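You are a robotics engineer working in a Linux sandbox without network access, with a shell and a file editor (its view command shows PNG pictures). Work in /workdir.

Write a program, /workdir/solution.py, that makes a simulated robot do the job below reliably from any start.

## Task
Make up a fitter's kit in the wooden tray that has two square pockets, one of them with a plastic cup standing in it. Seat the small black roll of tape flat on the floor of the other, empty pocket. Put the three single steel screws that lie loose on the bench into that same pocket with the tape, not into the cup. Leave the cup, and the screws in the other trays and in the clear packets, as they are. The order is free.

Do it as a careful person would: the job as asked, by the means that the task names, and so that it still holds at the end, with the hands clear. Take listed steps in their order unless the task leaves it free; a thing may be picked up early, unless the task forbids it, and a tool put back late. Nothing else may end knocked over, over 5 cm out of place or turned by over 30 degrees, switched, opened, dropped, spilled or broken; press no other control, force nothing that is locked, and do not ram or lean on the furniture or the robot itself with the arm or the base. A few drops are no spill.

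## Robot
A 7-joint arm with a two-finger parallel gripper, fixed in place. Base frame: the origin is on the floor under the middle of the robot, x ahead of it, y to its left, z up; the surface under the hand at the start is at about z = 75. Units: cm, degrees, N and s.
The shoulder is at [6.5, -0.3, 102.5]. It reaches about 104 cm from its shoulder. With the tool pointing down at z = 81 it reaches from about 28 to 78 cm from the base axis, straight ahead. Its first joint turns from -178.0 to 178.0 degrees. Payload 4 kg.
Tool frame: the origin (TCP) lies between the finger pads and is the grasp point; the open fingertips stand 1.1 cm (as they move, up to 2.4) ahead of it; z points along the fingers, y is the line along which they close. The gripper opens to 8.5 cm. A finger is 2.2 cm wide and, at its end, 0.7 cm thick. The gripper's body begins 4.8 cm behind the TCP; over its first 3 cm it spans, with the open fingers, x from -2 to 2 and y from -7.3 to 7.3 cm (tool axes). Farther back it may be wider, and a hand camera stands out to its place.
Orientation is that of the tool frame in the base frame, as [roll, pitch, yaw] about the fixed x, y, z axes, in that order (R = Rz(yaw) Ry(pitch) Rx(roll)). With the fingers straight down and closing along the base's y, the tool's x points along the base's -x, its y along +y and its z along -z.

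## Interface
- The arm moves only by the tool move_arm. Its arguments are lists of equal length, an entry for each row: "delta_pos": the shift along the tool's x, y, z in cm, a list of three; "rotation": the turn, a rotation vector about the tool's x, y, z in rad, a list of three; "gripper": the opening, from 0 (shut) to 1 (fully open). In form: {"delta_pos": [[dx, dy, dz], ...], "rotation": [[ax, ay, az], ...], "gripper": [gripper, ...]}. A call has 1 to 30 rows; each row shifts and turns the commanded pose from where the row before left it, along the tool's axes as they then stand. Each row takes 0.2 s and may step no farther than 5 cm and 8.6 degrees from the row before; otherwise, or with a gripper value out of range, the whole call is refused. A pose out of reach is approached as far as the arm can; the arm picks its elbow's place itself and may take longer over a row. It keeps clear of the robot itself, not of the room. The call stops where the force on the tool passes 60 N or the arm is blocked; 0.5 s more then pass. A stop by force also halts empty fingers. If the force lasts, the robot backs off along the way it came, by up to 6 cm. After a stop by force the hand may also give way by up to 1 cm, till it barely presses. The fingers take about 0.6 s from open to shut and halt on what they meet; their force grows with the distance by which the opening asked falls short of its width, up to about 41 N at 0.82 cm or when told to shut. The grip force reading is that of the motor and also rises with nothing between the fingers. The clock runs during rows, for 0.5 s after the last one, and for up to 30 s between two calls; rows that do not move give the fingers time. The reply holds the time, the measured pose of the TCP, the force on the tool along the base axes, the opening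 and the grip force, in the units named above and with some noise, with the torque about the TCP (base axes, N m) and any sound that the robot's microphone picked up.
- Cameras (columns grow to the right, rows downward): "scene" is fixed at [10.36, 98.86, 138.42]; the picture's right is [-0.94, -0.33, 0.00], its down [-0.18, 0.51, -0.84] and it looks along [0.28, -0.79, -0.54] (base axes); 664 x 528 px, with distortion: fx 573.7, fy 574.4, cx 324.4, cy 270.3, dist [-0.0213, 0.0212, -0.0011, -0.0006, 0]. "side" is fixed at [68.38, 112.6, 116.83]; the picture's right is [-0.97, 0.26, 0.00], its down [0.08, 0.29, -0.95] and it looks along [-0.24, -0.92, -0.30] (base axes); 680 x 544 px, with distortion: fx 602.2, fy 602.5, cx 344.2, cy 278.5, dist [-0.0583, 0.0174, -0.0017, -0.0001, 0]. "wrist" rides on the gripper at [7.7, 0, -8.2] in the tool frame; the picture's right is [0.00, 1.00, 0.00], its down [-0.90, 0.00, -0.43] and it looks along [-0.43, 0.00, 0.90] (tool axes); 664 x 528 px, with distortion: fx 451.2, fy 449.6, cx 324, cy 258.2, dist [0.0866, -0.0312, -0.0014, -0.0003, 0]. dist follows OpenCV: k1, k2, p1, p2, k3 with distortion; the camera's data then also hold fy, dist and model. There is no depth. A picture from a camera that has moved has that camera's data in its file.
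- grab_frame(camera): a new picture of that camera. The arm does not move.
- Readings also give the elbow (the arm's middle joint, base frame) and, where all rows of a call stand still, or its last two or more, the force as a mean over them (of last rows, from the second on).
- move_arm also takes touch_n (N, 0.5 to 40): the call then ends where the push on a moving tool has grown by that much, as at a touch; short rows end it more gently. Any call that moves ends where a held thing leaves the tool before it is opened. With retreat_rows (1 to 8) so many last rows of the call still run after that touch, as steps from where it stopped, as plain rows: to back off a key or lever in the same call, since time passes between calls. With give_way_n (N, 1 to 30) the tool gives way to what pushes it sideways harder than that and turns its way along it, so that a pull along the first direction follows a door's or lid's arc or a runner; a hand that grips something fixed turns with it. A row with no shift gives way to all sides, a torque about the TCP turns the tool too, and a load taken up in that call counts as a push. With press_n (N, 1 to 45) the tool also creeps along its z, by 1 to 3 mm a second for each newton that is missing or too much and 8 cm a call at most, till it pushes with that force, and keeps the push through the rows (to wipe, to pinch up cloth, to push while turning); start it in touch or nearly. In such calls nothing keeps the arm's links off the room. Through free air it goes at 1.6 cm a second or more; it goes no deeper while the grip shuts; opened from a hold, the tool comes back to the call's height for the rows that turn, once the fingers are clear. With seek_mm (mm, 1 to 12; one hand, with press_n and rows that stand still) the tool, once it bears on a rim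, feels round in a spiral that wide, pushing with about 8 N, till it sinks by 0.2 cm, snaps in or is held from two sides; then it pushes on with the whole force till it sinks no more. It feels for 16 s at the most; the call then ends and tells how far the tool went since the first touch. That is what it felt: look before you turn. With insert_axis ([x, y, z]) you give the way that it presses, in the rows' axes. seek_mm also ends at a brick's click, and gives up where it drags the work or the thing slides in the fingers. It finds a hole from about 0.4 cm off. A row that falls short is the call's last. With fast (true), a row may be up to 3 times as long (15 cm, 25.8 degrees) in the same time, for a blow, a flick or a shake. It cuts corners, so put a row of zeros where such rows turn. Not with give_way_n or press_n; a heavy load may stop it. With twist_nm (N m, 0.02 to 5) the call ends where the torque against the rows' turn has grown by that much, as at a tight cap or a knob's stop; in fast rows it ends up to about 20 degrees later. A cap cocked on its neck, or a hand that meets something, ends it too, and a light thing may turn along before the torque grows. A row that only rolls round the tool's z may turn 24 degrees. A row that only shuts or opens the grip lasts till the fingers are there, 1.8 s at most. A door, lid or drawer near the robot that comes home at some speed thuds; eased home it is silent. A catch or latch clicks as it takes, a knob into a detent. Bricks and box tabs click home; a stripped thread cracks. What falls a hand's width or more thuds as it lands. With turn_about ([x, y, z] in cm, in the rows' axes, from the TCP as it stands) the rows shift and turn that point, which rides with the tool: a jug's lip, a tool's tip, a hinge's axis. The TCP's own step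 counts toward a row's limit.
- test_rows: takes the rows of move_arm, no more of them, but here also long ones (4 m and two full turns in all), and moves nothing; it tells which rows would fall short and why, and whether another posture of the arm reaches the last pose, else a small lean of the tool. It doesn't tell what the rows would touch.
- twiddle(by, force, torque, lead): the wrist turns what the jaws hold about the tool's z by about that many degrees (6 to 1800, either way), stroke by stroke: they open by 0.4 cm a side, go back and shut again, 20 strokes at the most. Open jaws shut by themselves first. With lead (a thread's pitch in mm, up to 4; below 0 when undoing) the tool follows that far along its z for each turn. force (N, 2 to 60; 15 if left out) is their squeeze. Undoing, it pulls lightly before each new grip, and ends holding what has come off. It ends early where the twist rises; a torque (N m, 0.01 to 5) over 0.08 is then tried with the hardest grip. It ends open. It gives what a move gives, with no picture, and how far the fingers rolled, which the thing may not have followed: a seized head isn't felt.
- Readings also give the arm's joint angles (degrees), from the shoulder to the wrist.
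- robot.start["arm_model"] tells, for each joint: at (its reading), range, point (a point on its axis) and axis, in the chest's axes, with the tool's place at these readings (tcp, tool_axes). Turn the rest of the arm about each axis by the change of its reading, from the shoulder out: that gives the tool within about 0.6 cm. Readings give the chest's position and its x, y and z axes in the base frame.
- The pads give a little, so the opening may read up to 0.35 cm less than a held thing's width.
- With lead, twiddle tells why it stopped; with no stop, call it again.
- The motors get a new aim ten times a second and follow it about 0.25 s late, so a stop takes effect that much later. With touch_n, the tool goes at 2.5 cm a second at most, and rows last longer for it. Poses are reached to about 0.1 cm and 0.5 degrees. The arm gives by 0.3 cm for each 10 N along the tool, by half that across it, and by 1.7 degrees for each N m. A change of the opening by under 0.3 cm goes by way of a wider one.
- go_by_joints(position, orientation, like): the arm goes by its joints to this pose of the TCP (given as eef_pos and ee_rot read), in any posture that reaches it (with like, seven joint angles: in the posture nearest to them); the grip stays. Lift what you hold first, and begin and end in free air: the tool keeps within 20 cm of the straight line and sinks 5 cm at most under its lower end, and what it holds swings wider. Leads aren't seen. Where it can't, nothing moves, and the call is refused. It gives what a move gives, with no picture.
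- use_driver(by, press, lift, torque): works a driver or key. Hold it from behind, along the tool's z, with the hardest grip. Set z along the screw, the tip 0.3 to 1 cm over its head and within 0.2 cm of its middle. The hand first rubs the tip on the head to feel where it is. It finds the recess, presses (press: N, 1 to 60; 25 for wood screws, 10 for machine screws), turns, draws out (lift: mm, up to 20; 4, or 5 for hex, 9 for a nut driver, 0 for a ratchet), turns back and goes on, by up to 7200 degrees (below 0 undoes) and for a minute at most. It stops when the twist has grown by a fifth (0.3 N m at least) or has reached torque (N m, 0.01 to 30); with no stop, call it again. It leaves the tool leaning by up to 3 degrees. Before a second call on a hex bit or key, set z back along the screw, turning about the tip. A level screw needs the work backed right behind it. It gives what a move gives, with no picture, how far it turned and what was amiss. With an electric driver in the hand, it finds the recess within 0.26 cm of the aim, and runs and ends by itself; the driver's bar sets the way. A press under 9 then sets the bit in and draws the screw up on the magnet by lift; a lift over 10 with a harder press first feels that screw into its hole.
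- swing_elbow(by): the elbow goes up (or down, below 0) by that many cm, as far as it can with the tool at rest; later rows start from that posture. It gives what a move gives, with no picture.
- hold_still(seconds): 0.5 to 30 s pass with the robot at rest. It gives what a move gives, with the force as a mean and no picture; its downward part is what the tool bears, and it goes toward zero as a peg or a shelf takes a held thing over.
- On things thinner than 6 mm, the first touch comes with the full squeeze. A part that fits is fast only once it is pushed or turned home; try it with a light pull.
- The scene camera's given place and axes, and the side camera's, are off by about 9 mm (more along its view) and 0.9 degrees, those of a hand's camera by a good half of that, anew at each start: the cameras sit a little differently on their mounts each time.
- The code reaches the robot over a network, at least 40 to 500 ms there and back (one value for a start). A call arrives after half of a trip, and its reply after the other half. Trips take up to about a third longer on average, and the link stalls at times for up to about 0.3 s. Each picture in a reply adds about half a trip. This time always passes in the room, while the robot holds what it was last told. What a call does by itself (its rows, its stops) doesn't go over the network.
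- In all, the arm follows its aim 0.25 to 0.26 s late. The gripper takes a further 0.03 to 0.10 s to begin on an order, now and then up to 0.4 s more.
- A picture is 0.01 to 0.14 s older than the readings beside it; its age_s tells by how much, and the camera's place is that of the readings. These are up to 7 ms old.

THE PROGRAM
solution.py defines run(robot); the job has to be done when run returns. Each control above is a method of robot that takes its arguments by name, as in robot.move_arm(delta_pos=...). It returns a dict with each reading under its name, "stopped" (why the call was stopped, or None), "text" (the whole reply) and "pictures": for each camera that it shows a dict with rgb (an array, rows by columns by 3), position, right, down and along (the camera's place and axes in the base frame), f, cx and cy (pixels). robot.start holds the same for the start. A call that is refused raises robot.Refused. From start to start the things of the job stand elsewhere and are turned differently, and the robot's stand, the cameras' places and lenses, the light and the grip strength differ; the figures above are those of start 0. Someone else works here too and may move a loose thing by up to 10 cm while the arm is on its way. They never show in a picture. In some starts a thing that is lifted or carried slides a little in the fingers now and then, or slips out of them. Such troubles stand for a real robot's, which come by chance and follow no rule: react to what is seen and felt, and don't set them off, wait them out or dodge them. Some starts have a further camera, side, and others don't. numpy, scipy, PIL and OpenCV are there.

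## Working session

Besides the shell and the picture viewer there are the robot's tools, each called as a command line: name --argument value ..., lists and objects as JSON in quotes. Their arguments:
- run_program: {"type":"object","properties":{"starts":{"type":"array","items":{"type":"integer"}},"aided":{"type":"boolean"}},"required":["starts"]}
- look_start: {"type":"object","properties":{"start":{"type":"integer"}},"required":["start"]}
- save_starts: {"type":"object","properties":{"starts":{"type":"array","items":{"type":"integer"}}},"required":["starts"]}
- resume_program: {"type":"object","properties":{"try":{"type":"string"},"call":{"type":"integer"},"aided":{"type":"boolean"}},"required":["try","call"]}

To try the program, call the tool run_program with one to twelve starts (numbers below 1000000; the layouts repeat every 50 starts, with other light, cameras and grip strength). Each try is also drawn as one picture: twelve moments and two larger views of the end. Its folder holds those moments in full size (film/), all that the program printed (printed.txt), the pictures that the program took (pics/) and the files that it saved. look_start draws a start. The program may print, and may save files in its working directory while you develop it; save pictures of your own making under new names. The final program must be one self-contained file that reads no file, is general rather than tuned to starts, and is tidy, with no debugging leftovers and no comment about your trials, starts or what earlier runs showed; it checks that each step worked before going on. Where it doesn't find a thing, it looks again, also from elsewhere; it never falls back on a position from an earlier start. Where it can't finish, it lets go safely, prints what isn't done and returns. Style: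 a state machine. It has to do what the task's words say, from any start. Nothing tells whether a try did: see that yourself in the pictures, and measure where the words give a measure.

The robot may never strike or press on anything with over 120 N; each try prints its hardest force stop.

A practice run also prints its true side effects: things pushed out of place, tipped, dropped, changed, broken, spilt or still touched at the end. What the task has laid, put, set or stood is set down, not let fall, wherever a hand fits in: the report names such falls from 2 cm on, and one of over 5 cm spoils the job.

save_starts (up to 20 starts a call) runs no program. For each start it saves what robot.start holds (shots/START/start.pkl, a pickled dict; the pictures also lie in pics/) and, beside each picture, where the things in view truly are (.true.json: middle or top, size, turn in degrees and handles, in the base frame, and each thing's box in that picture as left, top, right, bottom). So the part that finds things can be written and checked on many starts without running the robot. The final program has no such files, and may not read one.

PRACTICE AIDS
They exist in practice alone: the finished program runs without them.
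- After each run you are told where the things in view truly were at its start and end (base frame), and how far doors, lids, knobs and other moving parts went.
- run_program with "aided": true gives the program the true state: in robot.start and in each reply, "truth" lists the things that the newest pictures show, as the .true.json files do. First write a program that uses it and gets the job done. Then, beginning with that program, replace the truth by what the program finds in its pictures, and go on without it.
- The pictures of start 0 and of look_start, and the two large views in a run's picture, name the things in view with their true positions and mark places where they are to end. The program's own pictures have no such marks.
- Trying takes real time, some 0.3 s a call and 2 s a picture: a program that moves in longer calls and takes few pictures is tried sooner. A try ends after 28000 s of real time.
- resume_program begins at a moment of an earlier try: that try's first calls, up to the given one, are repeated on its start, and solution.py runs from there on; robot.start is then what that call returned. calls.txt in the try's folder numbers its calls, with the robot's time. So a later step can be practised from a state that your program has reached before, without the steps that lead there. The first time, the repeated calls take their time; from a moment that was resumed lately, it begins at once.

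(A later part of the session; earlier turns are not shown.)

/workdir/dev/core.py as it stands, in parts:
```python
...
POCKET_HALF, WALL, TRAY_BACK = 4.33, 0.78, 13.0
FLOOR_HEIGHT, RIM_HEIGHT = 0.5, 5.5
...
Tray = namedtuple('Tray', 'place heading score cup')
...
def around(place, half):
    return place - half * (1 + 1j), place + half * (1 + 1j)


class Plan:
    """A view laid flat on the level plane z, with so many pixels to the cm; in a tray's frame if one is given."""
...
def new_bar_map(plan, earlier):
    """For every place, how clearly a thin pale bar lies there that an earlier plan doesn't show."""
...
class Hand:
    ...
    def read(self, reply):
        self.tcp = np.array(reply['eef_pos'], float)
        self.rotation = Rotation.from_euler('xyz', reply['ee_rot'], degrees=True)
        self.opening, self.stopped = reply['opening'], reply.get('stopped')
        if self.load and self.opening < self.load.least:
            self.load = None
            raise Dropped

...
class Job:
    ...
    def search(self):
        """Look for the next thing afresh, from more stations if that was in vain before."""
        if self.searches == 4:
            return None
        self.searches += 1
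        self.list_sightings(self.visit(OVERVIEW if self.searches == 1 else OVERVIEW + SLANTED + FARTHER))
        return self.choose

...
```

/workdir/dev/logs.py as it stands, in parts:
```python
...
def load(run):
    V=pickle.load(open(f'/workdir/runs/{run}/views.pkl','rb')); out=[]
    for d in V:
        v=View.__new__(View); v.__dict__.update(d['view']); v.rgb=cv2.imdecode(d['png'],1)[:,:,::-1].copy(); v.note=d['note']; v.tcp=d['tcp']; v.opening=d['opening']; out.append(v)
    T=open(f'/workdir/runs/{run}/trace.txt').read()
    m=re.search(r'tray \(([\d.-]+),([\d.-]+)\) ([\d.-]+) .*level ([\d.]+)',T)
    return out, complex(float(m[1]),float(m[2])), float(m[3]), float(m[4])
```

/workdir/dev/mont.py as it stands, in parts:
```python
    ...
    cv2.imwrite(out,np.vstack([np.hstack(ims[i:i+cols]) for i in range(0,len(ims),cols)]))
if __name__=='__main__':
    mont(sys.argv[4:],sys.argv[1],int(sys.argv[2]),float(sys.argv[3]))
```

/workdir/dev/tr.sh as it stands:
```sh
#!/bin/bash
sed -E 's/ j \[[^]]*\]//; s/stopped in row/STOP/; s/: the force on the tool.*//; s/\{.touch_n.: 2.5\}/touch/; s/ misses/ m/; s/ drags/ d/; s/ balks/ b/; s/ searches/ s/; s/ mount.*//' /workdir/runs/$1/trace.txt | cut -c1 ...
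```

run_program --starts '[200,201,202,203,204,205,206,207,208,209]'

```text
start 200: the program ran to its end; ended at 210 s after 109 calls; force stops 0; side effects: none; picture: runs/020_start200/film.png
truly, at the start (base frame, cm): black insulating tape middle [24.2, 48.2, 75.9], turned 8.0 degrees; screw middle [37.6, 54.6, 75.2], turned -146.0 degrees; screw middle [33.1, 55.1, 75.2], turned -72.0 degrees; screw middle [25.8, 33.5, 75.2], turned -175.0 degrees; earbud case lid middle [39.9, 13.2, 77.4], turned to -0.0 degrees (shut 0.0, open 100.0); black phone middle [49.9, 10.1, 75.9], turned -71.0 degrees; earbud case middle [39.9, 13.3, 76.0], turned -42.0 degrees; green bottle cap middle [49.1, 21.2, 76.2], turned -90.0 degrees; fennel sachet middle [50.5, 21.1, 75.4], its own corners [[46.4, 24.6, 75.4], [46.4, 17.6, 75.4], [54.5, 17.6, 75.4], [54.5, 24.6, 75.4]], 100% lying open; small oil bottle middle [60.3, 14.6, 76.5], turned 111.0 degrees; blanking plate middle [50.6, 25.0, 76.5], turned -180.0 degrees; blanking plate middle [45.4, 27.4, 76.8], turned 180.0 degrees; blanking plate middle [51.8, 28.5, 78.2], turned -97.0 degrees; blanking plate middle [50.3, 27.7, 76.6], turned 37.0 degrees; oil bottle cap middle [62.4, 15.5, 76.6], turned 111.0 degrees; blanking plate middle [57.6, 26.1, 77.4], turned 152.0 degrees
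truly, at the end (base frame, cm): black insulating tape middle [80.0, 12.8, 76.6], turned -58.0 degrees; divided wooden tray near part top [81.4, 12.8, 75.7], turned 11.0 degrees; screw middle [84.3, 13.6, 75.9], turned 101.0 degrees; screw middle [84.4, 13.5, 76.3], turned -84.0 degrees; screw middle [83.7, 13.4, 75.9], turned 101.0 degrees; divided wooden tray middle [85.7, 13.6, 77.9], turned 11.0 degrees; plastic cup middle [90.3, 14.5, 79.5], turned -91.0 degrees; screw tray middle [79.8, 27.7, 77.9], turned -29.0 degrees; oil bottle cap middle [62.4, 15.5, 76.6], turned 111.0 degrees; clear wrapper middle [66.0, 24.4, 75.6], its own corners [[62.2, 24.5, 75.6], [66.6, 20.7, 76.4], [69.8, 24.1, 75.3], [65.3, 28.0, 76.2]], 100% lying open; blanking plate middle [98.3, 17.4, 76.5], turned 32.0 degrees; small oil bottle middle [60.3, 14.6, 76.5], turned 111.0 degrees; pink string middle [62.2, 19.1, 75.4]; blanking plate middle [100.5, 10.8, 76.1], turned 149.0 degrees; blanking plate middle [100.4, 15.3, 75.5], turned 8.0 degrees; piano switch rocker middle [72.5, 34.2, 76.6], turned to -0.0 degrees (shut 0.0, open 10.0)
truly, parts that move: earbud case lid turns from 0 (shut) to 100 (open) degrees: -0 at the start, -0 to -0 on the way, -0 at the end; piano switch rocker turns from 0 (shut) to 10 (open) degrees: 0 at the start, 0 to 0 on the way, 0 at the end; piano switch rocker turns from 0 (shut) to 10 (open) degrees: 0 at the start, 0 to 0 on the way, 0 at the end; piano switch rocker turns from 0 (shut) to 10 (open) degrees: -0 at the start, -0 to -0 on the way, -0 at the end
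V | i T c a s k | i p c a s k | i p c a s DROP k | i p c a s k | .

start 201: the program ran to its end; ended at 255 s after 124 calls; force stops 0; side effects: none; picture: runs/020_start201/film.png
truly, at the start (base frame, cm): black insulating tape middle [39.3, 55.1, 75.9], turned 117.0 degrees; divided wooden tray near part top [81.5, 12.7, 75.7], turned 11.0 degrees; screw middle [25.4, 30.6, 75.2], turned 2.0 degrees; screw middle [28.4, 34.7, 75.2], turned -29.0 degrees; screw middle [33.1, 52.9, 75.2], turned 39.0 degrees; spare phone middle [31.4, 23.2, 75.5], turned -82.0 degrees; blanking plate middle [45.4, 27.4, 76.8], turned 180.0 degrees; earbud case lid middle [39.9, 13.2, 77.4], turned to -0.0 degrees (shut 0.0, open 100.0); earbud case middle [39.9, 13.3, 76.0], turned -42.0 degrees
truly, at the end (base frame, cm): black insulating tape middle [80.1, 12.7, 76.6], turned 77.0 degrees; divided wooden tray near part top [81.4, 12.9, 75.7], turned 10.0 degrees; screw middle [83.2, 13.4, 75.9], turned -88.0 degrees; screw middle [83.8, 13.4, 75.9], turned -81.0 degrees; screw middle [84.3, 13.7, 75.9], turned -69.0 degrees; divided wooden tray middle [85.7, 13.7, 77.9], turned 10.0 degrees; plastic cup middle [90.4, 14.5, 79.5], turned -91.0 degrees; screw tray middle [79.8, 27.7, 77.9], turned -29.0 degrees; oil bottle cap middle [62.4, 15.5, 76.6], turned 111.0 degrees; clear wrapper middle [66.0, 24.4, 75.6], its own corners [[62.2, 24.5, 75.6], [66.6, 20.7, 76.4], [69.8, 24.1, 75.3], [65.3, 28.0, 76.2]], 100% lying open; blanking plate middle [98.3, 17.4, 76.5], turned 32.0 degrees; small oil bottle middle [60.3, 14.6, 76.5], turned 111.0 degrees; pink string middle [62.2, 19.1, 75.4]; blanking plate middle [100.5, 10.8, 76.1], turned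 149.0 degrees; blanking plate middle [100.4, 15.3, 75.5], turned 8.0 degrees; piano switch rocker middle [72.5, 34.2, 76.6], turned to -0.0 degrees (shut 0.0, open 10.0)
truly, parts that move: earbud case lid turns from 0 (shut) to 100 (open) degrees: -0 at the start, -0 to -0 on the way, -0 at the end; piano switch rocker turns from 0 (shut) to 10 (open) degrees: 0 at the start, 0 to 0 on the way, 0 at the end; piano switch rocker turns from 0 (shut) to 10 (open) degrees: 0 at the start, 0 to 0 on the way, 0 at the end; piano switch rocker turns from 0 (shut) to 10 (open) degrees: -0 at the start, -0 to -0 on the way, -0 at the end
V | i T c a s k | i p c a s k | i p c a s k | SEARCH | i p c a s k | .

start 202: the program ran to its end; ended at 320 s after 168 calls; force stops 0; side effects: none; picture: runs/020_start202/film.png
truly, at the start (base frame, cm): black insulating tape middle [41.1, 60.2, 75.9], turned -136.0 degrees; screw middle [40.7, 66.5, 75.2], turned 170.0 degrees; screw middle [42.7, 78.2, 75.2], turned 117.0 degrees; screw middle [43.2, 53.7, 75.2], turned 90.0 degrees; jute sacking middle [57.4, -4.4, 76.0], its own corners [[37.2, 18.5, 75.3], [46.9, -34.6, 75.2], [79.9, -28.6, 75.4], [69.6, 22.4, 75.4]], 70% lying open; earbud case lid middle [44.9, 18.2, 77.4], turned to -0.0 degrees (shut 0.0, open 100.0); black phone middle [54.9, 15.1, 75.9], turned -71.0 degrees; earbud case middle [44.9, 18.4, 76.0], turned -42.0 degrees; small oil bottle middle [65.3, 19.7, 76.5], turned 111.0 degrees; green bottle cap middle [54.1, 26.2, 76.2], turned -90.0 degrees; fennel sachet middle [55.5, 26.1, 75.4], its own corners [[51.4, 29.6, 75.4], [51.4, 22.6, 75.4], [59.5, 22.6, 75.4], [59.5, 29.6, 75.4]], 100% lying open; oil bottle cap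 middle [67.4, 20.5, 76.6], turned 111.0 degrees
truly, at the end (base frame, cm): black insulating tape middle [84.6, 17.3, 76.6], turned 176.0 degrees; divided wooden tray near part top [86.2, 17.7, 75.7], turned 11.0 degrees; screw middle [89.0, 18.2, 75.9], turned 96.0 degrees; screw middle [88.5, 18.1, 75.9], turned 106.0 degrees; screw middle [88.0, 17.8, 75.9], turned 119.0 degrees; divided wooden tray middle [90.5, 18.5, 77.9], turned 11.0 degrees; plastic cup middle [95.1, 19.4, 79.5], turned -90.0 degrees; screw tray middle [84.8, 32.7, 77.9], turned -29.0 degrees; oil bottle cap middle [67.4, 20.5, 76.6], turned 111.0 degrees; clear wrapper middle [70.9, 29.4, 75.6], its own corners [[67.2, 29.5, 75.6], [71.6, 25.7, 76.4], [74.8, 29.1, 75.3], [70.3, 33.1, 76.2]], 100% lying open; small oil bottle middle [65.3, 19.7, 76.5], turned 111.0 degrees; blanking plate middle [103.3, 22.4, 76.5], turned 32.0 degrees; pink string middle [67.2, 24.1, 75.4]; blanking plate middle [105.5, 15.8, 76.1], turned 149.0 degrees; blanking plate middle [105.4, 20.3, 75.5], turned 8.0 degrees; piano switch rocker middle [77.5, 39.2, 76.6], turned to -0.0 degrees (shut 0.0, open 10.0)
truly, parts that move: earbud case lid turns from 0 (shut) to 100 (open) degrees: -0 at the start, -0 to -0 on the way, -0 at the end; piano switch rocker turns from 0 (shut) to 10 (open) degrees: 0 at the start, 0 to 0 on the way, -0 at the end; piano switch rocker turns from 0 (shut) to 10 (open) degrees: 0 at the start, 0 to 0 on the way, 0 at the end; piano switch rocker turns from 0 (shut) to 10 (open) degrees: 0 at the start, 0 to 0 on the way, 0 at the end; piano switch rocker turns from 0 (shut) to 10 (open) degrees: 0 at the start, 0 to 0 on the way, 0 at the end
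V | i T c a s k | i d i d i p c a s k | i p c a s k | SEARCH | i d i d i p c a s k | .

start 203: the program ran to its end; ended at 730 s after 339 calls; force stops 0; side effects: none; picture: runs/020_start203/film.png
truly, at the start (base frame, cm): black insulating tape middle [34.3, 43.2, 75.9], turned -146.0 degrees; divided wooden tray near part top [86.5, 17.7, 75.7], turned 11.0 degrees; screw middle [45.6, 40.8, 75.2], turned 89.0 degrees; screw middle [37.8, 73.6, 75.2], turned 58.0 degrees; screw middle [48.7, 65.4, 75.2], turned -92.0 degrees; spare phone middle [36.4, 28.2, 75.5], turned -82.0 degrees; blanking plate middle [50.4, 32.4, 76.8], turned 180.0 degrees; earbud case lid middle [44.9, 18.2, 77.4], turned to -0.0 degrees (shut 0.0, open 100.0); earbud case middle [44.9, 18.4, 76.0], turned -42.0 degrees; blanking plate middle [56.8, 33.5, 78.2], turned -97.0 degrees; blanking plate middle [55.3, 32.7, 76.6], turned 37.0 degrees; green bottle cap middle [54.1, 26.2, 76.2], turned -90.0 degrees; blanking plate middle [55.6, 30.0, 76.5], turned -180.0 degrees; fennel sachet middle [55.5, 26.1, 75.4], its own corners [[51.4, 29.6, 75.4], [51.4, 22.6, 75.4], [59.5, 22.6, 75.4], [59.5, 29.6, 75.4]], 100% lying open; blanking plate middle [59.2, 33.9, 76.4], turned -96.0 degrees
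truly, at the end (base frame, cm): black insulating tape middle [85.0, 17.5, 76.6], turned 166.0 degrees; divided wooden tray near part top [86.3, 17.8, 75.7], turned 10.0 degrees; screw middle [87.9, 18.0, 75.9], turned 99.0 degrees; screw middle [89.1, 18.3, 75.9], turned -76.0 degrees; screw middle [88.5, 18.0, 75.9], turned -88.0 degrees; divided wooden tray middle [90.6, 18.5, 77.9], turned 10.0 degrees; plastic cup middle [95.2, 19.4, 79.5], turned -91.0 degrees; oil bottle cap middle [67.4, 20.5, 76.6], turned 111.0 degrees; small oil bottle middle [65.3, 19.7, 76.5], turned 111.0 degrees; jute sacking middle [57.4, -4.4, 76.0], its own corners [[37.2, 18.5, 75.3], [46.9, -34.6, 75.2], [79.9, -28.6, 75.4], [69.6, 22.4, 75.4]], 70% lying open; green card scrap middle [100.3, -10.6, 75.4], its own corners [[97.4, -8.9, 75.4], [98.3, -13.3, 75.2], [103.2, -12.2, 75.2], [102.2, -7.9, 75.5]], 100% lying open; pink string middle [67.2, 24.1, 75.4]; black phone middle [54.9, 15.1, 75.9], turned -71.0 degrees; blanking plate middle [105.5, 15.8, 76.1], turned 149.0 degrees; clear wrapper middle [70.9, 29.4, 75.6], its own corners [[67.2, 29.5, 75.6], [71.6, 25.7, 76.4], [74.8, 29.1, 75.3], [70.3, 33.1, 76.2]], 100% lying open; black plug adapter middle [108.5, -9.4, 76.7], turned -98.0 degrees
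truly, parts that move: earbud case lid turns from 0 (shut) to 100 (open) degrees: -0 at the start, -0 to -0 on the way, -0 at the end; piano switch rocker turns from 0 (shut) to 10 (open) degrees: 0 at the start, 0 to 0 on the way, 0 at the end; piano switch rocker turns from 0 (shut) to 10 (open) degrees: 0 at the start, 0 to 0 on the way, 0 at the end; piano switch rocker turns from 0 (shut) to 10 (open) degrees: 0 at the start, 0 to 0 on the way, 0 at the end; piano switch rocker turns from 0 (shut) to 10 (open) degrees: 0 at the start, 0 to 0 on the way, 0 at the end; piano switch rocker turns from 0 (shut) to 10 (open) degrees: 0 at the start, 0 to 0 on the way, 0 at the end; piano switch rocker turns from 0 (shut) to 10 (open) degrees: -0 at the start, -0 to -0 on the way, -0 at the end; piano switch rocker turns from 0 (shut) to 10 (open) degrees: -0 at the start, -0 to -0 on the way, -0 at the end
Not done: only 2 of 3 screws are in the pocket.
V | i T c a s k | i d i d i p c a s k | i d i p c a s k SEARCH | i p c a s k | SEARCH | SEARCH | i d p i SEARCH | i d p i SEARCH | i d i SEARCH .

start 204: the program ran to its end; ended at 260 s after 138 calls; force stops 0; side effects: none; picture: runs/020_start204/film.png
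truly, at the start (base frame, cm): black insulating tape middle [30.2, 47.3, 75.9], turned -148.0 degrees; divided wooden tray near part top [81.5, 12.7, 75.7], turned 11.0 degrees; screw middle [44.6, 47.0, 75.2], turned -26.0 degrees; screw middle [37.0, 31.0, 75.2], turned -102.0 degrees; screw middle [28.4, 33.2, 75.2], turned -98.0 degrees; earbud case lid middle [39.9, 13.2, 77.4], turned to -0.0 degrees (shut 0.0, open 100.0); black phone middle [49.9, 10.1, 75.9], turned -71.0 degrees; earbud case middle [39.9, 13.3, 76.0], turned -42.0 degrees; green bottle cap middle [49.1, 21.2, 76.2], turned -90.0 degrees; fennel sachet middle [50.5, 21.1, 75.4], its own corners [[46.4, 24.6, 75.4], [46.4, 17.6, 75.4], [54.5, 17.6, 75.4], [54.5, 24.6, 75.4]], 100% lying open; small oil bottle middle [60.3, 14.6, 76.5], turned 111.0 degrees; blanking plate middle [50.6, 25.0, 76.5], turned -180.0 degrees; blanking plate middle [51.8, 28.5, 78.2], turned -97.0 degrees; blanking plate middle [45.4, 27.4, 76.8], turned 180.0 degrees; oil bottle cap middle [62.4, 15.5, 76.6], turned 111.0 degrees; blanking plate middle [50.3, 27.7, 76.6], turned 37.0 degrees
truly, at the end (base frame, cm): black insulating tape middle [79.9, 12.3, 76.6], turned 155.0 degrees; divided wooden tray near part top [81.4, 12.7, 75.7], turned 11.0 degrees; screw middle [83.5, 13.3, 75.9], turned -80.0 degrees; screw middle [84.1, 13.1, 75.9], turned -77.0 degrees; screw middle [84.5, 13.6, 75.9], turned -70.0 degrees; divided wooden tray middle [85.7, 13.6, 77.9], turned 11.0 degrees; plastic cup middle [90.4, 14.5, 79.5], turned -90.0 degrees; screw tray middle [79.8, 27.7, 77.9], turned -29.0 degrees; oil bottle cap middle [62.4, 15.5, 76.6], turned 111.0 degrees; clear wrapper middle [66.0, 24.4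, 75.6], its own corners [[62.2, 24.5, 75.6], [66.6, 20.7, 76.4], [69.8, 24.1, 75.3], [65.3, 28.0, 76.2]], 100% lying open; small oil bottle middle [60.3, 14.6, 76.5], turned 111.0 degrees; pink string middle [62.2, 19.1, 75.4]; blanking plate middle [98.3, 17.4, 76.5], turned 32.0 degrees; blanking plate middle [100.5, 10.8, 76.1], turned 149.0 degrees; blanking plate middle [100.4, 15.3, 75.5], turned 8.0 degrees; piano switch rocker middle [72.5, 34.2, 76.6], turned to -0.0 degrees (shut 0.0, open 10.0)
truly, parts that move: earbud case lid turns from 0 (shut) to 100 (open) degrees: -0 at the start, -0 to -0 on the way, -0 at the end; piano switch rocker turns from 0 (shut) to 10 (open) degrees: 0 at the start, 0 to 0 on the way, 0 at the end; piano switch rocker turns from 0 (shut) to 10 (open) degrees: 0 at the start, 0 to 0 on the way, 0 at the end; piano switch rocker turns from 0 (shut) to 10 (open) degrees: 0 at the start, 0 to 0 on the way, -0 at the end
V | i T c DROP i | SEARCH | i T c a s k | i p c a s k | i p c a s k | i p c a s k | .

start 205: the program ran to its end; ended at 278 s after 143 calls; force stops 0; side effects: none; picture: runs/020_start205/film.png
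truly, at the start (base frame, cm): black insulating tape middle [30.1, 56.3, 75.9], turned -156.0 degrees; screw middle [49.9, 61.5, 75.2], turned 126.0 degrees; screw middle [33.5, 70.2, 75.2], turned 48.0 degrees; screw middle [38.9, 43.2, 75.2], turned 157.0 degrees; blanking plate middle [50.4, 27.4, 76.8], turned 180.0 degrees; spare phone middle [36.4, 23.2, 75.5], turned -82.0 degrees; blanking plate middle [56.8, 28.5, 78.2], turned -97.0 degrees; blanking plate middle [55.3, 27.7, 76.6], turned 37.0 degrees; earbud case lid middle [44.9, 13.2, 77.4], turned to -0.0 degrees (shut 0.0, open 100.0); blanking plate middle [55.6, 25.0, 76.5], turned -180.0 degrees; green bottle cap middle [54.1, 21.2, 76.2], turned -90.0 degrees; earbud case middle [44.9, 13.3, 76.0], turned -42.0 degrees; blanking plate middle [59.2, 28.9, 76.4], turned -97.0 degrees; fennel sachet middle [55.5, 21.1, 75.4], its own corners [[51.4, 24.6, 75.4], [51.4, 17.6, 75.4], [59.5, 17.6, 75.4], [59.5, 24.6, 75.4]], 100% lying open; blanking plate middle [62.6, 26.1, 77.4], turned 152.0 degrees; socket insert middle [62.1, 27.2, 76.0], turned 7.0 degrees
truly, at the end (base frame, cm): black insulating tape middle [85.0, 12.1, 76.6], turned -168.0 degrees; divided wooden tray near part top [86.3, 12.4, 75.7], turned 12.0 degrees; screw middle [88.3, 12.8, 75.9], turned 105.0 degrees; screw middle [89.4, 13.1, 75.9], turned -79.0 degrees; screw middle [88.9, 12.7, 75.9], turned 94.0 degrees; divided wooden tray middle [90.6, 13.3, 77.9], turned 12.0 degrees; plastic cup middle [95.2, 14.3, 79.5], turned -89.0 degrees; screw tray middle [84.8, 27.7, 77.9], turned -29.0 degrees; oil bottle cap middle [67.4, 15.5, 76.6], turned 111.0 degrees; clear wrapper middle [71.0, 24.4, 75.6], its own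 corners [[67.2, 24.5, 75.6], [71.6, 20.7, 76.4], [74.8, 24.1, 75.3], [70.3, 28.0, 76.2]], 100% lying open; small oil bottle middle [65.3, 14.6, 76.5], turned 111.0 degrees; blanking plate middle [103.3, 17.4, 76.5], turned 32.0 degrees; pink string middle [67.2, 19.1, 75.4]; blanking plate middle [105.5, 10.8, 76.1], turned 149.0 degrees; blanking plate middle [105.4, 15.3, 75.5], turned 8.0 degrees; piano switch rocker middle [77.5, 34.2, 76.6], turned to -0.0 degrees (shut 0.0, open 10.0)
truly, parts that move: earbud case lid turns from 0 (shut) to 100 (open) degrees: -0 at the start, -0 to -0 on the way, -0 at the end; piano switch rocker turns from 0 (shut) to 10 (open) degrees: -0 at the start, -0 to -0 on the way, -0 at the end; piano switch rocker turns from 0 (shut) to 10 (open) degrees: 0 at the start, 0 to 0 on the way, 0 at the end; piano switch rocker turns from 0 (shut) to 10 (open) degrees: 0 at the start, 0 to 0 on the way, 0 at the end; piano switch rocker turns from 0 (shut) to 10 (open) degrees: 0 at the start, 0 to 0 on the way, 0 at the end
V | i T i i T c a s k | i d i p c a s k | i d i p c a s k | i p c a s k | .

start 206: the program ran to its end; ended at 213 s after 116 calls; force stops 0; side effects: none; picture: runs/020_start206/film.png
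truly, at the start (base frame, cm): black insulating tape middle [28.7, 55.8, 75.9], turned 37.0 degrees; screw middle [39.4, 53.9, 75.2], turned -136.0 degrees; screw middle [35.0, 36.2, 75.2], turned -173.0 degrees; screw middle [38.5, 38.4, 75.2], turned -87.0 degrees; earbud case lid middle [39.9, 18.2, 77.4], turned to -0.0 degrees (shut 0.0, open 100.0); earbud case middle [39.9, 18.3, 76.0], turned -42.0 degrees; green bottle cap middle [49.1, 26.2, 76.2], turned -90.0 degrees; black phone middle [49.9, 15.1, 75.9], turned -71.0 degrees; blanking plate middle [45.4, 32.4, 76.8], turned 180.0 degrees; blanking plate middle [51.8, 33.5, 78.2], turned -97.0 degrees; blanking plate middle [50.6, 30.0, 76.5], turned -180.0 degrees; fennel sachet middle [50.5, 26.1, 75.4], its own corners [[46.4, 29.6, 75.4], [46.4, 22.6, 75.4], [54.5, 22.6, 75.4], [54.5, 29.6, 75.4]], 100% lying open; spare phone middle [31.4, 28.2, 75.5], turned -82.0 degrees; blanking plate middle [50.3, 32.7, 76.6], turned 37.0 degrees; blanking plate middle [57.6, 31.1, 77.4], turned 152.0 degrees; small oil bottle middle [60.3, 19.6, 76.5], turned 111.0 degrees
truly, at the end (base frame, cm): black insulating tape middle [79.8, 17.6, 76.6], turned -21.0 degrees; divided wooden tray near part top [81.4, 17.8, 75.7], turned 11.0 degrees; screw middle [83.4, 18.1, 75.9], turned 108.0 degrees; screw middle [83.9, 18.3, 75.9], turned 98.0 degrees; screw middle [84.4, 18.4, 75.9], turned -77.0 degrees; divided wooden tray middle [85.7, 18.6, 77.9], turned 11.0 degrees; plastic cup middle [90.3, 19.5, 79.5], turned -91.0 degrees; screw tray middle [79.8, 32.7, 77.9], turned -29.0 degrees; oil bottle cap middle [62.4, 20.5, 76.6], turned 111.0 degrees; clear wrapper middle [66.0, 29.4, 75.6], its own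 corners [[62.2, 29.5, 75.6], [66.6, 25.7, 76.4], [69.8, 29.1, 75.3], [65.3, 33.0, 76.2]], 100% lying open; blanking plate middle [98.3, 22.4, 76.5], turned 32.0 degrees; small oil bottle middle [60.3, 19.6, 76.5], turned 111.0 degrees; pink string middle [62.2, 24.1, 75.4]; blanking plate middle [100.5, 15.8, 76.1], turned 149.0 degrees; blanking plate middle [100.4, 20.3, 75.5], turned 8.0 degrees; piano switch rocker middle [72.5, 39.2, 76.6], turned to -0.0 degrees (shut 0.0, open 10.0)
truly, parts that move: earbud case lid turns from 0 (shut) to 100 (open) degrees: -0 at the start, -0 to -0 on the way, -0 at the end; piano switch rocker turns from 0 (shut) to 10 (open) degrees: 0 at the start, 0 to 0 on the way, -0 at the end
V | i T c a s k | i p c a s k | i p c a s k | i p c a s k | .

start 207: the program ran to its end; ended at 581 s after 278 calls; force stops 0; side effects: none; picture: runs/020_start207/film.png
truly, at the start (base frame, cm): black insulating tape middle [30.7, 40.0, 75.9], turned -6.0 degrees; screw middle [44.5, 33.4, 75.2], turned 21.0 degrees; screw middle [38.5, 50.5, 75.2], turned 115.0 degrees; screw middle [39.6, 55.9, 75.2], turned 83.0 degrees; spare phone middle [31.4, 23.2, 75.5], turned -82.0 degrees
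truly, at the end (base frame, cm): black insulating tape middle [80.3, 12.5, 76.6], turned -55.0 degrees; divided wooden tray near part top [81.5, 12.7, 75.7], turned 11.0 degrees; screw middle [84.3, 13.4, 75.9], turned -79.0 degrees; screw middle [83.8, 13.0, 75.9], turned 96.0 degrees; screw middle [83.3, 12.9, 75.9], turned 107.0 degrees; divided wooden tray middle [85.8, 13.6, 77.9], turned 11.0 degrees; oil bottle cap middle [62.4, 15.5, 76.6], turned 111.0 degrees; plastic cup middle [90.4, 14.5, 79.4], turned -90.0 degrees; small oil bottle middle [60.3, 14.6, 76.5], turned 111.0 degrees; pink string middle [62.2, 19.1, 75.4]; screw tray middle [79.8, 27.7, 77.9], turned -29.0 degrees; clear wrapper middle [66.0, 24.4, 75.6], its own corners [[62.2, 24.5, 75.6], [66.6, 20.7, 76.4], [69.8, 24.1, 75.3], [65.3, 28.0, 76.2]], 100% lying open; blanking plate middle [57.6, 26.1, 77.4], turned 152.0 degrees; piano switch rocker middle [72.5, 34.2, 76.6], turned to -0.0 degrees (shut 0.0, open 10.0); piano switch middle [71.5, 34.3, 76.4], turned -94.0 degrees; socket insert middle [57.1, 27.2, 76.0], turned 7.0 degrees
truly, parts that move: piano switch rocker turns from 0 (shut) to 10 (open) degrees: 0 at the start, 0 to 0 on the way, 0 at the end; piano switch rocker turns from 0 (shut) to 10 (open) degrees: 0 at the start, 0 to 0 on the way, 0 at the end; earbud case lid turns from 0 (shut) to 100 (open) degrees: -0 at the start, -0 to -0 on the way, -0 at the end; piano switch rocker turns from 0 (shut) to 10 (open) degrees: -0 at the start, -0 to -0 on the way, -0 at the end; piano switch rocker turns from 0 (shut) to 10 (open) degrees: -0 at the start, -0 to -0 on the way, -0 at the end; piano switch rocker turns from 0 (shut) to 10 (open) degrees: 0 at the start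, 0 to 0 on the way, 0 at the end; piano switch rocker turns from 0 (shut) to 10 (open) degrees: 0 at the start, 0 to 0 on the way, 0 at the end; piano switch rocker turns from 0 (shut) to 10 (open) degrees: -0 at the start, -0 to -0 on the way, -0 at the end
Not done: only 2 of 3 screws are in the pocket.
V | i T c a s k | i p c a s k | i p c a s k SEARCH | i p c a s k | SEARCH | SEARCH | SEARCH | SEARCH | i d p i SEARCH .

start 208: the program ran to its end; ended at 229 s after 119 calls; force stops 0; side effects: none; picture: runs/020_start208/film.png
truly, at the start (base frame, cm): black insulating tape middle [41.7, 61.6, 75.9], turned 139.0 degrees; screw middle [43.3, 50.8, 75.2], turned 100.0 degrees; screw middle [32.4, 70.1, 75.2], turned -72.0 degrees; screw middle [28.3, 61.7, 75.2], turned -13.0 degrees; earbud case lid middle [39.9, 18.2, 77.4], turned to -0.0 degrees (shut 0.0, open 100.0); earbud case middle [39.9, 18.4, 76.0], turned -42.0 degrees; black phone middle [49.9, 15.1, 75.9], turned -71.0 degrees; green bottle cap middle [49.1, 26.2, 76.2], turned -90.0 degrees; blanking plate middle [45.4, 32.4, 76.8], turned 180.0 degrees; fennel sachet middle [50.5, 26.1, 75.4], its own corners [[46.4, 29.6, 75.4], [46.4, 22.6, 75.4], [54.5, 22.6, 75.4], [54.5, 29.6, 75.4]], 100% lying open; blanking plate middle [50.6, 30.0, 76.5], turned -180.0 degrees; blanking plate middle [51.8, 33.5, 78.2], turned -97.0 degrees; blanking plate middle [50.3, 32.7, 76.6], turned 37.0 degrees; small oil bottle middle [60.3, 19.7, 76.5], turned 111.0 degrees; spare phone middle [31.4, 28.2, 75.5], turned -82.0 degrees; blanking plate middle [57.6, 31.1, 77.4], turned 152.0 degrees
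truly, at the end (base frame, cm): black insulating tape middle [79.8, 17.4, 76.6], turned 83.0 degrees; divided wooden tray near part top [81.4, 17.8, 75.7], turned 11.0 degrees; screw middle [84.2, 18.3, 75.9], turned 101.0 degrees; screw middle [83.8, 18.2, 75.9], turned -78.0 degrees; screw middle [83.3, 18.2, 75.9], turned -89.0 degrees; divided wooden tray middle [85.7, 18.6, 77.9], turned 11.0 degrees; plastic cup middle [90.3, 19.5, 79.5], turned -90.0 degrees; screw tray middle [79.8, 32.7, 77.9], turned -29.0 degrees; oil bottle cap middle [62.4, 20.5, 76.6], turned 111.0 degrees; clear wrapper middle [65.9, 29.4, 75.6], its own corners [[62.2, 29.5, 75.6], [66.6, 25.7, 76.4], [69.8, 29.1, 75.3], [65.3, 33.1, 76.2]], 100% lying open; small oil bottle middle [60.3, 19.7, 76.5], turned 111.0 degrees; pink string middle [62.2, 24.1, 75.4]; blanking plate middle [98.3, 22.4, 76.5], turned 32.0 degrees; blanking plate middle [100.5, 15.8, 76.1], turned 149.0 degrees; blanking plate middle [100.4, 20.3, 75.5], turned 8.0 degrees; piano switch rocker middle [72.5, 39.2, 76.6], turned to -0.0 degrees (shut 0.0, open 10.0)
truly, parts that move: earbud case lid turns from 0 (shut) to 100 (open) degrees: -0 at the start, -0 to -0 on the way, -0 at the end; piano switch rocker turns from 0 (shut) to 10 (open) degrees: 0 at the start, 0 to 0 on the way, -0 at the end; piano switch rocker turns from 0 (shut) to 10 (open) degrees: 0 at the start, 0 to 0 on the way, 0 at the end; piano switch rocker turns from 0 (shut) to 10 (open) degrees: 0 at the start, 0 to 0 on the way, 0 at the end
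V | i T c a s k | i p c a s k | i p c a s k | i d i p c a s k | .

start 209: the program ran to its end; ended at 241 s after 110 calls; force stops 0; side effects: none; picture: runs/020_start209/film.png
truly, at the start (base frame, cm): black insulating tape middle [36.6, 50.3, 75.9], turned -141.0 degrees; screw middle [40.4, 59.7, 75.2], turned -18.0 degrees; screw middle [36.9, 56.3, 75.2], turned 99.0 degrees; screw middle [23.2, 32.4, 75.2], turned -57.0 degrees; earbud case lid middle [39.9, 13.2, 77.4], turned to -0.0 degrees (shut 0.0, open 100.0); earbud case middle [39.9, 13.3, 76.0], turned -42.0 degrees; blanking plate middle [45.4, 27.4, 76.8], turned 180.0 degrees; green bottle cap middle [49.1, 21.2, 76.2], turned -90.0 degrees; spare phone middle [31.4, 23.2, 75.5], turned -82.0 degrees; blanking plate middle [51.8, 28.5, 78.2], turned -97.0 degrees; blanking plate middle [50.6, 25.0, 76.5], turned -180.0 degrees; blanking plate middle [50.3, 27.7, 76.6], turned 37.0 degrees; fennel sachet middle [50.5, 21.1, 75.4], its own corners [[46.4, 24.6, 75.4], [46.4, 17.6, 75.4], [54.5, 17.6, 75.4], [54.5, 24.6, 75.4]], 100% lying open; black phone middle [49.9, 10.1, 75.9], turned -71.0 degrees; blanking plate middle [57.6, 26.1, 77.4], turned 152.0 degrees; blanking plate middle [54.2, 28.9, 76.4], turned -97.0 degrees
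truly, at the end (base frame, cm): black insulating tape middle [80.0, 12.8, 76.6], turned 172.0 degrees; divided wooden tray near part top [81.4, 13.0, 75.7], turned 10.0 degrees; screw middle [83.4, 13.6, 75.9], turned -87.0 degrees; screw middle [84.5, 13.5, 75.9], turned 104.0 degrees; screw middle [84.0, 13.6, 75.9], turned -79.0 degrees; divided wooden tray middle [85.7, 13.8, 77.9], turned 10.0 degrees; plastic cup middle [90.3, 14.6, 79.5], turned -91.0 degrees; screw tray middle [79.8, 27.7, 77.9], turned -29.0 degrees; oil bottle cap middle [62.4, 15.5, 76.6], turned 111.0 degrees; clear wrapper middle [66.0, 24.4, 75.6], its own corners [[62.2, 24.5, 75.6], [66.6, 20.7, 76.4], [69.8, 24.1, 75.3], [65.3, 28.0, 76.2]], 100% lying open; blanking plate middle [98.3, 17.4, 76.5], turned 32.0 degrees; small oil bottle middle [60.3, 14.6, 76.5], turned 111.0 degrees; pink string middle [62.2, 19.1, 75.4]; blanking plate middle [100.5, 10.8, 76.1], turned 149.0 degrees; blanking plate middle [100.4, 15.3, 75.5], turned 8.0 degrees; piano switch rocker middle [72.5, 34.2, 76.6], turned to -0.0 degrees (shut 0.0, open 10.0)
truly, parts that move: earbud case lid turns from 0 (shut) to 100 (open) degrees: -0 at the start, -0 to -0 on the way, -0 at the end; piano switch rocker turns from 0 (shut) to 10 (open) degrees: 0 at the start, 0 to 0 on the way, 0 at the end; piano switch rocker turns from 0 (shut) to 10 (open) degrees: 0 at the start, 0 to 0 on the way, 0 at the end; piano switch rocker turns from 0 (shut) to 10 (open) degrees: -0 at the start, -0 to -0 on the way, -0 at the end
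V | i T c a s k | i p c a s k | i p c a s k | i p c a s k | .
```

```bash
cd /workdir; cat dev/logs.py; dev/tr.sh 020_start203 | grep -v "^   t" | head -120
```

```text
import pickle, sys, cv2, numpy as np, re
sys.path.insert(0,'/workdir/dev')
from core import *
def load(run):
    V=pickle.load(open(f'/workdir/runs/{run}/views.pkl','rb')); out=[]
    for d in V:
        v=View.__new__(View); v.__dict__.update(d['view']); v.rgb=cv2.imdecode(d['png'],1)[:,:,::-1].copy(); v.note=d['note']; v.tcp=d['tcp']; v.opening=d['opening']; out.append(v)
    T=open(f'/workdir/runs/{run}/trace.txt').read()
    m=re.search(r'tray \(([\d.-]+),([\d.-]+)\) ([\d.-]+) .*level ([\d.]+)',T)
    return out, complex(float(m[1]),float(m[2])), float(m[3]), float(m[4])
SURVEY m 0 d 0 b 0 s 0 in 0
  sightings (34.34,43.16) 0.97 cpu 11.6
  tray (86.45,17.72) 11.2 s0.80 c0.92 level 75.22 offset 0.00
CHOOSE m 0 d 0 b 0 s 0 in 0
  target (34.34,43.16) 0 s0.97 
INSPECT m 0 d 0 b 0 s 0 in 0
  target (34.26,43.16) 0 s0.85 
GRIP_TAPE m 0 d 0 b 0 s 0 in 0
CARRY m 0 d 0 b 0 s 0 in 0
AIM m 0 d 0 b 0 s 0 in 0
  tray (86.42,17.66) 11.0 s0.76 c0.00 level 75.22 offset -0.43
SET_DOWN m 0 d 0 b 0 s 0 in 0
CHECK_POCKET m 0 d 0 b 0 s 0 in 0
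  sightings (37.81,73.60) 0.54 (48.68,65.46) 0.53 (45.61,40.79) 0.53 cpu 14.3
  tray (86.51,17.78) 10.8 s0.77 c0.77 level 75.22 offset -0.43
CHOOSE m 0 d 0 b 0 s 0 in 0
  target (37.81,73.60) 58 s0.54 
INSPECT m 0 d 0 b 0 s 0 in 0
  target (37.79,73.54) 57 s0.52 
DRAG_SCREW m 0 d 0 b 0 s 0 in 0
INSPECT m 0 d 1 b 0 s 0 in 0
  target (34.63,66.09) 67 s0.51 
DRAG_SCREW m 0 d 1 b 0 s 0 in 0
INSPECT m 0 d 2 b 0 s 0 in 0
  target (33.02,62.44) 66 s0.51 
PINCH_SCREW m 0 d 2 b 0 s 0 in 0
CARRY m 0 d 2 b 0 s 0 in 0
AIM m 0 d 2 b 0 s 0 in 0
  tray (86.40,17.75) 10.7 s0.76 c0.00 level 75.22 offset -0.50
SET_DOWN m 0 d 2 b 0 s 0 in 0
CHECK_POCKET m 0 d 2 b 0 s 0 in 0
  sightings (48.68,65.46) 0.53 (45.61,40.79) 0.53 cpu 0.3
  tray (86.43,17.52) 11.3 s0.76 c0.85 level 75.22 offset -0.50
CHOOSE m 0 d 2 b 0 s 0 in 1
  target (48.68,65.46) 90 s0.53 
INSPECT m 0 d 0 b 0 s 0 in 1
  target (48.71,65.41) 87 s0.51 
DRAG_SCREW m 0 d 0 b 0 s 0 in 1
INSPECT m 0 d 1 b 0 s 0 in 1
  target (44.55,58.89) 144 s0.30 
PINCH_SCREW m 0 d 1 b 0 s 0 in 1
CARRY m 0 d 1 b 0 s 0 in 1
AIM m 0 d 1 b 0 s 0 in 1
  tray (86.35,17.48) 11.3 s0.75 c0.00 level 75.22 offset -0.50
SET_DOWN m 0 d 1 b 0 s 0 in 1
CHECK_POCKET m 0 d 1 b 0 s 0 in 1
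  sightings (45.61,40.79) 0.53 cpu 0.3
  tray (86.39,17.44) 11.5 s0.77 c0.80 level 75.22 offset -0.50
SEARCH m 0 d 1 b 0 s 0 in 1
  sightings (45.61,40.83) 0.54 cpu 20.2
CHOOSE m 0 d 1 b 0 s 1 in 1
  target (45.61,40.83) 90 s0.54 
INSPECT m 0 d 0 b 0 s 1 in 1
  target (45.61,40.72) 90 s0.49 
PINCH_SCREW m 0 d 0 b 0 s 1 in 1
CARRY m 0 d 0 b 0 s 1 in 1
AIM m 0 d 0 b 0 s 1 in 1
  tray (86.28,17.39) 11.3 s0.76 c0.00 level 75.22 offset -0.50
SET_DOWN m 0 d 0 b 0 s 1 in 1
CHECK_POCKET m 0 d 0 b 0 s 1 in 1
  sightings  cpu 0.4
  tray (86.35,17.42) 11.5 s0.77 c0.77 level 75.22 offset -0.50
CHOOSE m 0 d 0 b 0 s 0 in 2
  target (45.61,40.72) 90 s0.49 
SEARCH m 0 d 0 b 0 s 0 in 2
  sightings  cpu 17.8
CHOOSE m 0 d 0 b 0 s 1 in 2
  target (45.61,40.72) 90 s0.49 
SEARCH m 0 d 0 b 0 s 1 in 2
  sightings (81.92,12.60) 0.16* (84.81,10.84) 0.16* cpu 41.8
CHOOSE m 0 d 0 b 0 s 2 in 2
  target (81.92,12.60) 90 s0.16 *
INSPECT m 0 d 0 b 0 s 2 in 2
  target (81.92,12.60) 90 s0.16 *
DRAG_SCREW m 0 d 0 b 0 s 2 in 2
PINCH_SCREW m 0 d 1 b 0 s 2 in 2
INSPECT m 1 d 1 b 0 s 2 in 2
  target (81.92,12.60) 90 s0.16 *
SEARCH m 1 d 1 b 0 s 2 in 2
  sightings (90.98,10.97) 0.17* (11.08,65.63) 0.28* (83.14,11.49) 0.16* cpu 49.7
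CHOOSE m 1 d 1 b 0 s 3 in 2
  target (90.98,10.97) 3 s0.17 *
INSPECT m 0 d 0 b 0 s 3 in 2
  target (90.98,10.97) 3 s0.17 *
DRAG_SCREW m 0 d 0 b 0 s 3 in 2
PINCH_SCREW m 0 d 1 b 0 s 3 in 2
INSPECT m 1 d 1 b 0 s 3 in 2
  target (90.98,10.97) 3 s0.17 *
SEARCH m 1 d 1 b 0 s 3 in 2
  sightings (87.07,8.10) 0.17* (81.88,12.82) 0.26* (7.61,43.57) 0.26* cpu 54.6
CHOOSE m 1 d 1 b 0 s 4 in 2
  target (87.07,8.10) 106 s0.17 *
INSPECT m 0 d 0 b 0 s 4 in 2
  target (87.07,8.10) 106 s0.17 *
DRAG_SCREW m 0 d 0 b 0 s 4 in 2
INSPECT m 0 d 1 b 0 s 4 in 2
  target (82.01,1.91) 106 s0.17 
SEARCH m 0 d 1 b 0 s 4 in 2
  sightings (81.88,12.82) 0.26* (7.61,43.57) 0.26* cpu 0.0
FINISH m 0 d 1 b 0 s 4 in 2
```

```bash
cd /workdir; dev/tr.sh 020_start207 | grep -v "^   t" | head -80; dev/tr.sh 020_start200 | grep -B14 -A8 AFTER_DROP
```

```text
SURVEY m 0 d 0 b 0 s 0 in 0
  sightings (30.61,40.03) 0.91 cpu 10.0
  tray (81.39,12.73) 11.1 s0.78 c0.92 level 75.21 offset 0.00
CHOOSE m 0 d 0 b 0 s 0 in 0
  target (30.61,40.03) 0 s0.91 
INSPECT m 0 d 0 b 0 s 0 in 0
  target (30.63,39.99) 0 s0.86 
GRIP_TAPE m 0 d 0 b 0 s 0 in 0
CARRY m 0 d 0 b 0 s 0 in 0
AIM m 0 d 0 b 0 s 0 in 0
  tray (81.42,12.70) 11.3 s0.70 c0.00 level 75.21 offset -0.61
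SET_DOWN m 0 d 0 b 0 s 0 in 0
CHECK_POCKET m 0 d 0 b 0 s 0 in 0
  sightings (44.48,33.40) 0.46 (39.54,55.92) 0.45 (38.44,50.49) 0.44 cpu 11.7
  tray (81.51,12.69) 11.2 s0.74 c0.70 level 75.21 offset -0.61
CHOOSE m 0 d 0 b 0 s 0 in 0
  target (44.48,33.40) 21 s0.46 
INSPECT m 0 d 0 b 0 s 0 in 0
  target (44.40,33.37) 20 s0.51 
PINCH_SCREW m 0 d 0 b 0 s 0 in 0
CARRY m 0 d 0 b 0 s 0 in 0
AIM m 0 d 0 b 0 s 0 in 0
  tray (81.37,12.66) 11.0 s0.71 c0.00 level 75.21 offset -0.50
SET_DOWN m 0 d 0 b 0 s 0 in 0
CHECK_POCKET m 0 d 0 b 0 s 0 in 0
  sightings (39.54,55.92) 0.45 (38.44,50.49) 0.44 cpu 0.3
  tray (81.47,12.69) 11.2 s0.74 c0.68 level 75.21 offset -0.50
CHOOSE m 0 d 0 b 0 s 0 in 1
  target (39.54,55.92) 81 s0.45 
INSPECT m 0 d 0 b 0 s 0 in 1
  target (39.56,55.85) 83 s0.49 
PINCH_SCREW m 0 d 0 b 0 s 0 in 1
CARRY m 0 d 0 b 0 s 0 in 1
AIM m 0 d 0 b 0 s 0 in 1
  tray (81.40,12.68) 11.1 s0.70 c0.00 level 75.21 offset -0.50
SET_DOWN m 0 d 0 b 0 s 0 in 1
CHECK_POCKET m 0 d 0 b 0 s 0 in 1
  sightings (38.44,50.49) 0.44 cpu 0.3
  tray (81.41,12.84) 10.7 s0.75 c0.70 level 75.21 offset -0.50
SEARCH m 0 d 0 b 0 s 0 in 1
  sightings (38.46,50.47) 0.45 cpu 16.6
CHOOSE m 0 d 0 b 0 s 1 in 1
  target (38.46,50.47) 113 s0.45 
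INSPECT m 0 d 0 b 0 s 1 in 1
  target (38.50,50.45) 115 s0.43 
PINCH_SCREW m 0 d 0 b 0 s 1 in 1
CARRY m 0 d 0 b 0 s 1 in 1
AIM m 0 d 0 b 0 s 1 in 1
  tray (81.31,12.80) 10.6 s0.70 c0.00 level 75.21 offset -0.50
SET_DOWN m 0 d 0 b 0 s 1 in 1
CHECK_POCKET m 0 d 0 b 0 s 1 in 1
  sightings  cpu 0.3
  tray (81.43,12.75) 11.0 s0.74 c0.71 level 75.21 offset -0.50
CHOOSE m 0 d 0 b 0 s 0 in 2
  target (38.50,50.45) 115 s0.43 
SEARCH m 0 d 0 b 0 s 0 in 2
  sightings  cpu 16.6
CHOOSE m 0 d 0 b 0 s 1 in 2
  target (38.50,50.45) 115 s0.43 
SEARCH m 0 d 0 b 0 s 1 in 2
  sightings  cpu 34.7
CHOOSE m 0 d 0 b 0 s 2 in 2
  target (38.50,50.45) 115 s0.43 
SEARCH m 0 d 0 b 0 s 2 in 2
  sightings  cpu 48.2
CHOOSE m 0 d 0 b 0 s 3 in 2
  target (38.50,50.45) 115 s0.43 
SEARCH m 0 d 0 b 0 s 3 in 2
  sightings (76.37,11.38) 0.15* cpu 49.3
CHOOSE m 0 d 0 b 0 s 4 in 2
  target (76.37,11.38) 94 s0.15 *
INSPECT m 0 d 0 b 0 s 4 in 2
  target (76.37,11.38) 94 s0.15 *
DRAG_SCREW m 0 d 0 b 0 s 4 in 2
PINCH_SCREW m 0 d 1 b 0 s 4 in 2
INSPECT m 1 d 1 b 0 s 4 in 2
  target (76.37,11.38) 94 s0.15 *
SEARCH m 1 d 1 b 0 s 4 in 2
  sightings  cpu 0.0
FINISH m 1 d 1 b 0 s 4 in 2
   t143 tip [33.05 55.08 76.01] err 0.06 F [0.0, -0.8, 0.2] open 2.93/0N touch 
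   t145 tip [33.15 55.09 74.97] err 0.55 F [-0.3, 0.4, 0.8] open 2.93/0N touch STOP 8
   t147 tip [33.22 55.07 74.99] err 0.11 F [-0.3, -2.4, 2.2] open 1.81/9N  
   t149 tip [32.99 55.09 81.64] err 0.13 F [0.0, -0.6, 0.7] open 1.81/8N  
CARRY m 0 d 0 b 0 s 0 in 1
   t150 tip [33.02 55.09 82.9 ] err 0.08 F [-0.6, -0.1, -0.6] open 1.81/8N  
   t152 tip [34.43 57.93 82.78] err 0.07 F [0.1, 0.0, 0.1] open 1.81/8N  
   t156 tip [69.89 10.73 83.02] err 0.37 F [-0.3, 0.9, 0.5] open 1.74/8N  
AIM m 0 d 0 b 0 s 0 in 1
   t157 tip [70.6  10.6  85.41] err 0.16 F [-0.2, 0.2, -0.1] open 1.74/8N  
  tray (81.39,12.73) 10.9 s0.79 c0.00 level 75.22 offset -0.50
SET_DOWN m 0 d 0 b 0 s 0 in 1
   t162 tip [83.41 13.06 79.85] err 0.20 F [-0.6, -0.7, 0.0] open 1.74/8N  
   t164 tip [84.23 13.15 76.42] err 0.34 F [-0.6, -0.3, 1.5] open 1.56/0N touch STOP 8: the held thing left the tool; th
AFTER_DROP m 0 d 0 b 0 s 0 in 1
   t165 tip [84.13 13.34 82.81] err 0.22 F [0.6, 0.4, 0.1] open 1.56/0N  
CHECK_POCKET m 0 d 0 b 0 s 0 in 1
   t166 tip [83.84 13.12 85.49] err 0.25 F [0.5, -0.3, -0.4] open 1.56/0N  
   t168 tip [79.8  12.54 88.02] err 0.14 F [-1.3, 0.2, 0.4] open 8.49/0N  
  sightings (25.83,33.51) 0.31 cpu 0.3
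  tray (81.46,12.74) 10.9 s0.76 c0.92 level 75.22 offset -0.50
CHOOSE m 0 d 0 b 0 s 0 in 2
  target (25.83,33.51) 5 s0.31 
```

```bash
cd /workdir; cat > dev/pk.py <<'E'
import sys,re,glob,os
sys.path.insert(0,'/workdir/dev')
from logs import *
def plans(run, scale=14):
    views,place,heading,level=load(run)
    T=open(f'/workdir/runs/{run}/trace.txt').read()
    out=[]
    for blk in re.findall(r'CHECK_POCKET.*?(?=\n[A-Z]|\Z)',T,re.S):
        m=re.search(r'view (\d+)',blk); t=re.search(r'tray \(([\d.-]+),([\d.-]+)\) ([\d.-]+)',blk)
        if not m or not t: continue
        tray=Tray(complex(float(t[1]),float(t[2])),float(t[3]),1,1)
        v=views[int(m[1])]
        out.append((Plan(v,level+FLOOR_HEIGHT+0.2,scale,around(0,6),tray),v,tray,level))
    return out
if __name__=='__main__':
    rows=[]
    for run in sys.argv[1:]:
        P=plans(run); row=[]
        for k,(p,v,t,l) in enumerate(P):
            im=cv2.resize(p.rgb[::-1,::-1],None,fx=2,fy=2,interpolation=cv2.INTER_CUBIC)
            if k:
                inside=np.maximum(np.abs(p.places.real),np.abs(p.places.imag))<POCKET_HALF-0.2
                s=new_bar_map(p,P[k-1][0])[inside].max()
                cv2.putText(im,'%.2f'%s,(5,20),0,0.7,(255,0,0),2)
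            row.append(im)
        while len(row)<4: row.append(row[0]*0)
        rows.append(np.hstack(row[:4]))
    cv2.imwrite('/workdir/tmp/pk.png',np.vstack(rows)[:,:,::-1])
E
python3 dev/pk.py 020_start203 020_start207 020_start200
```

```text
(no output)
```

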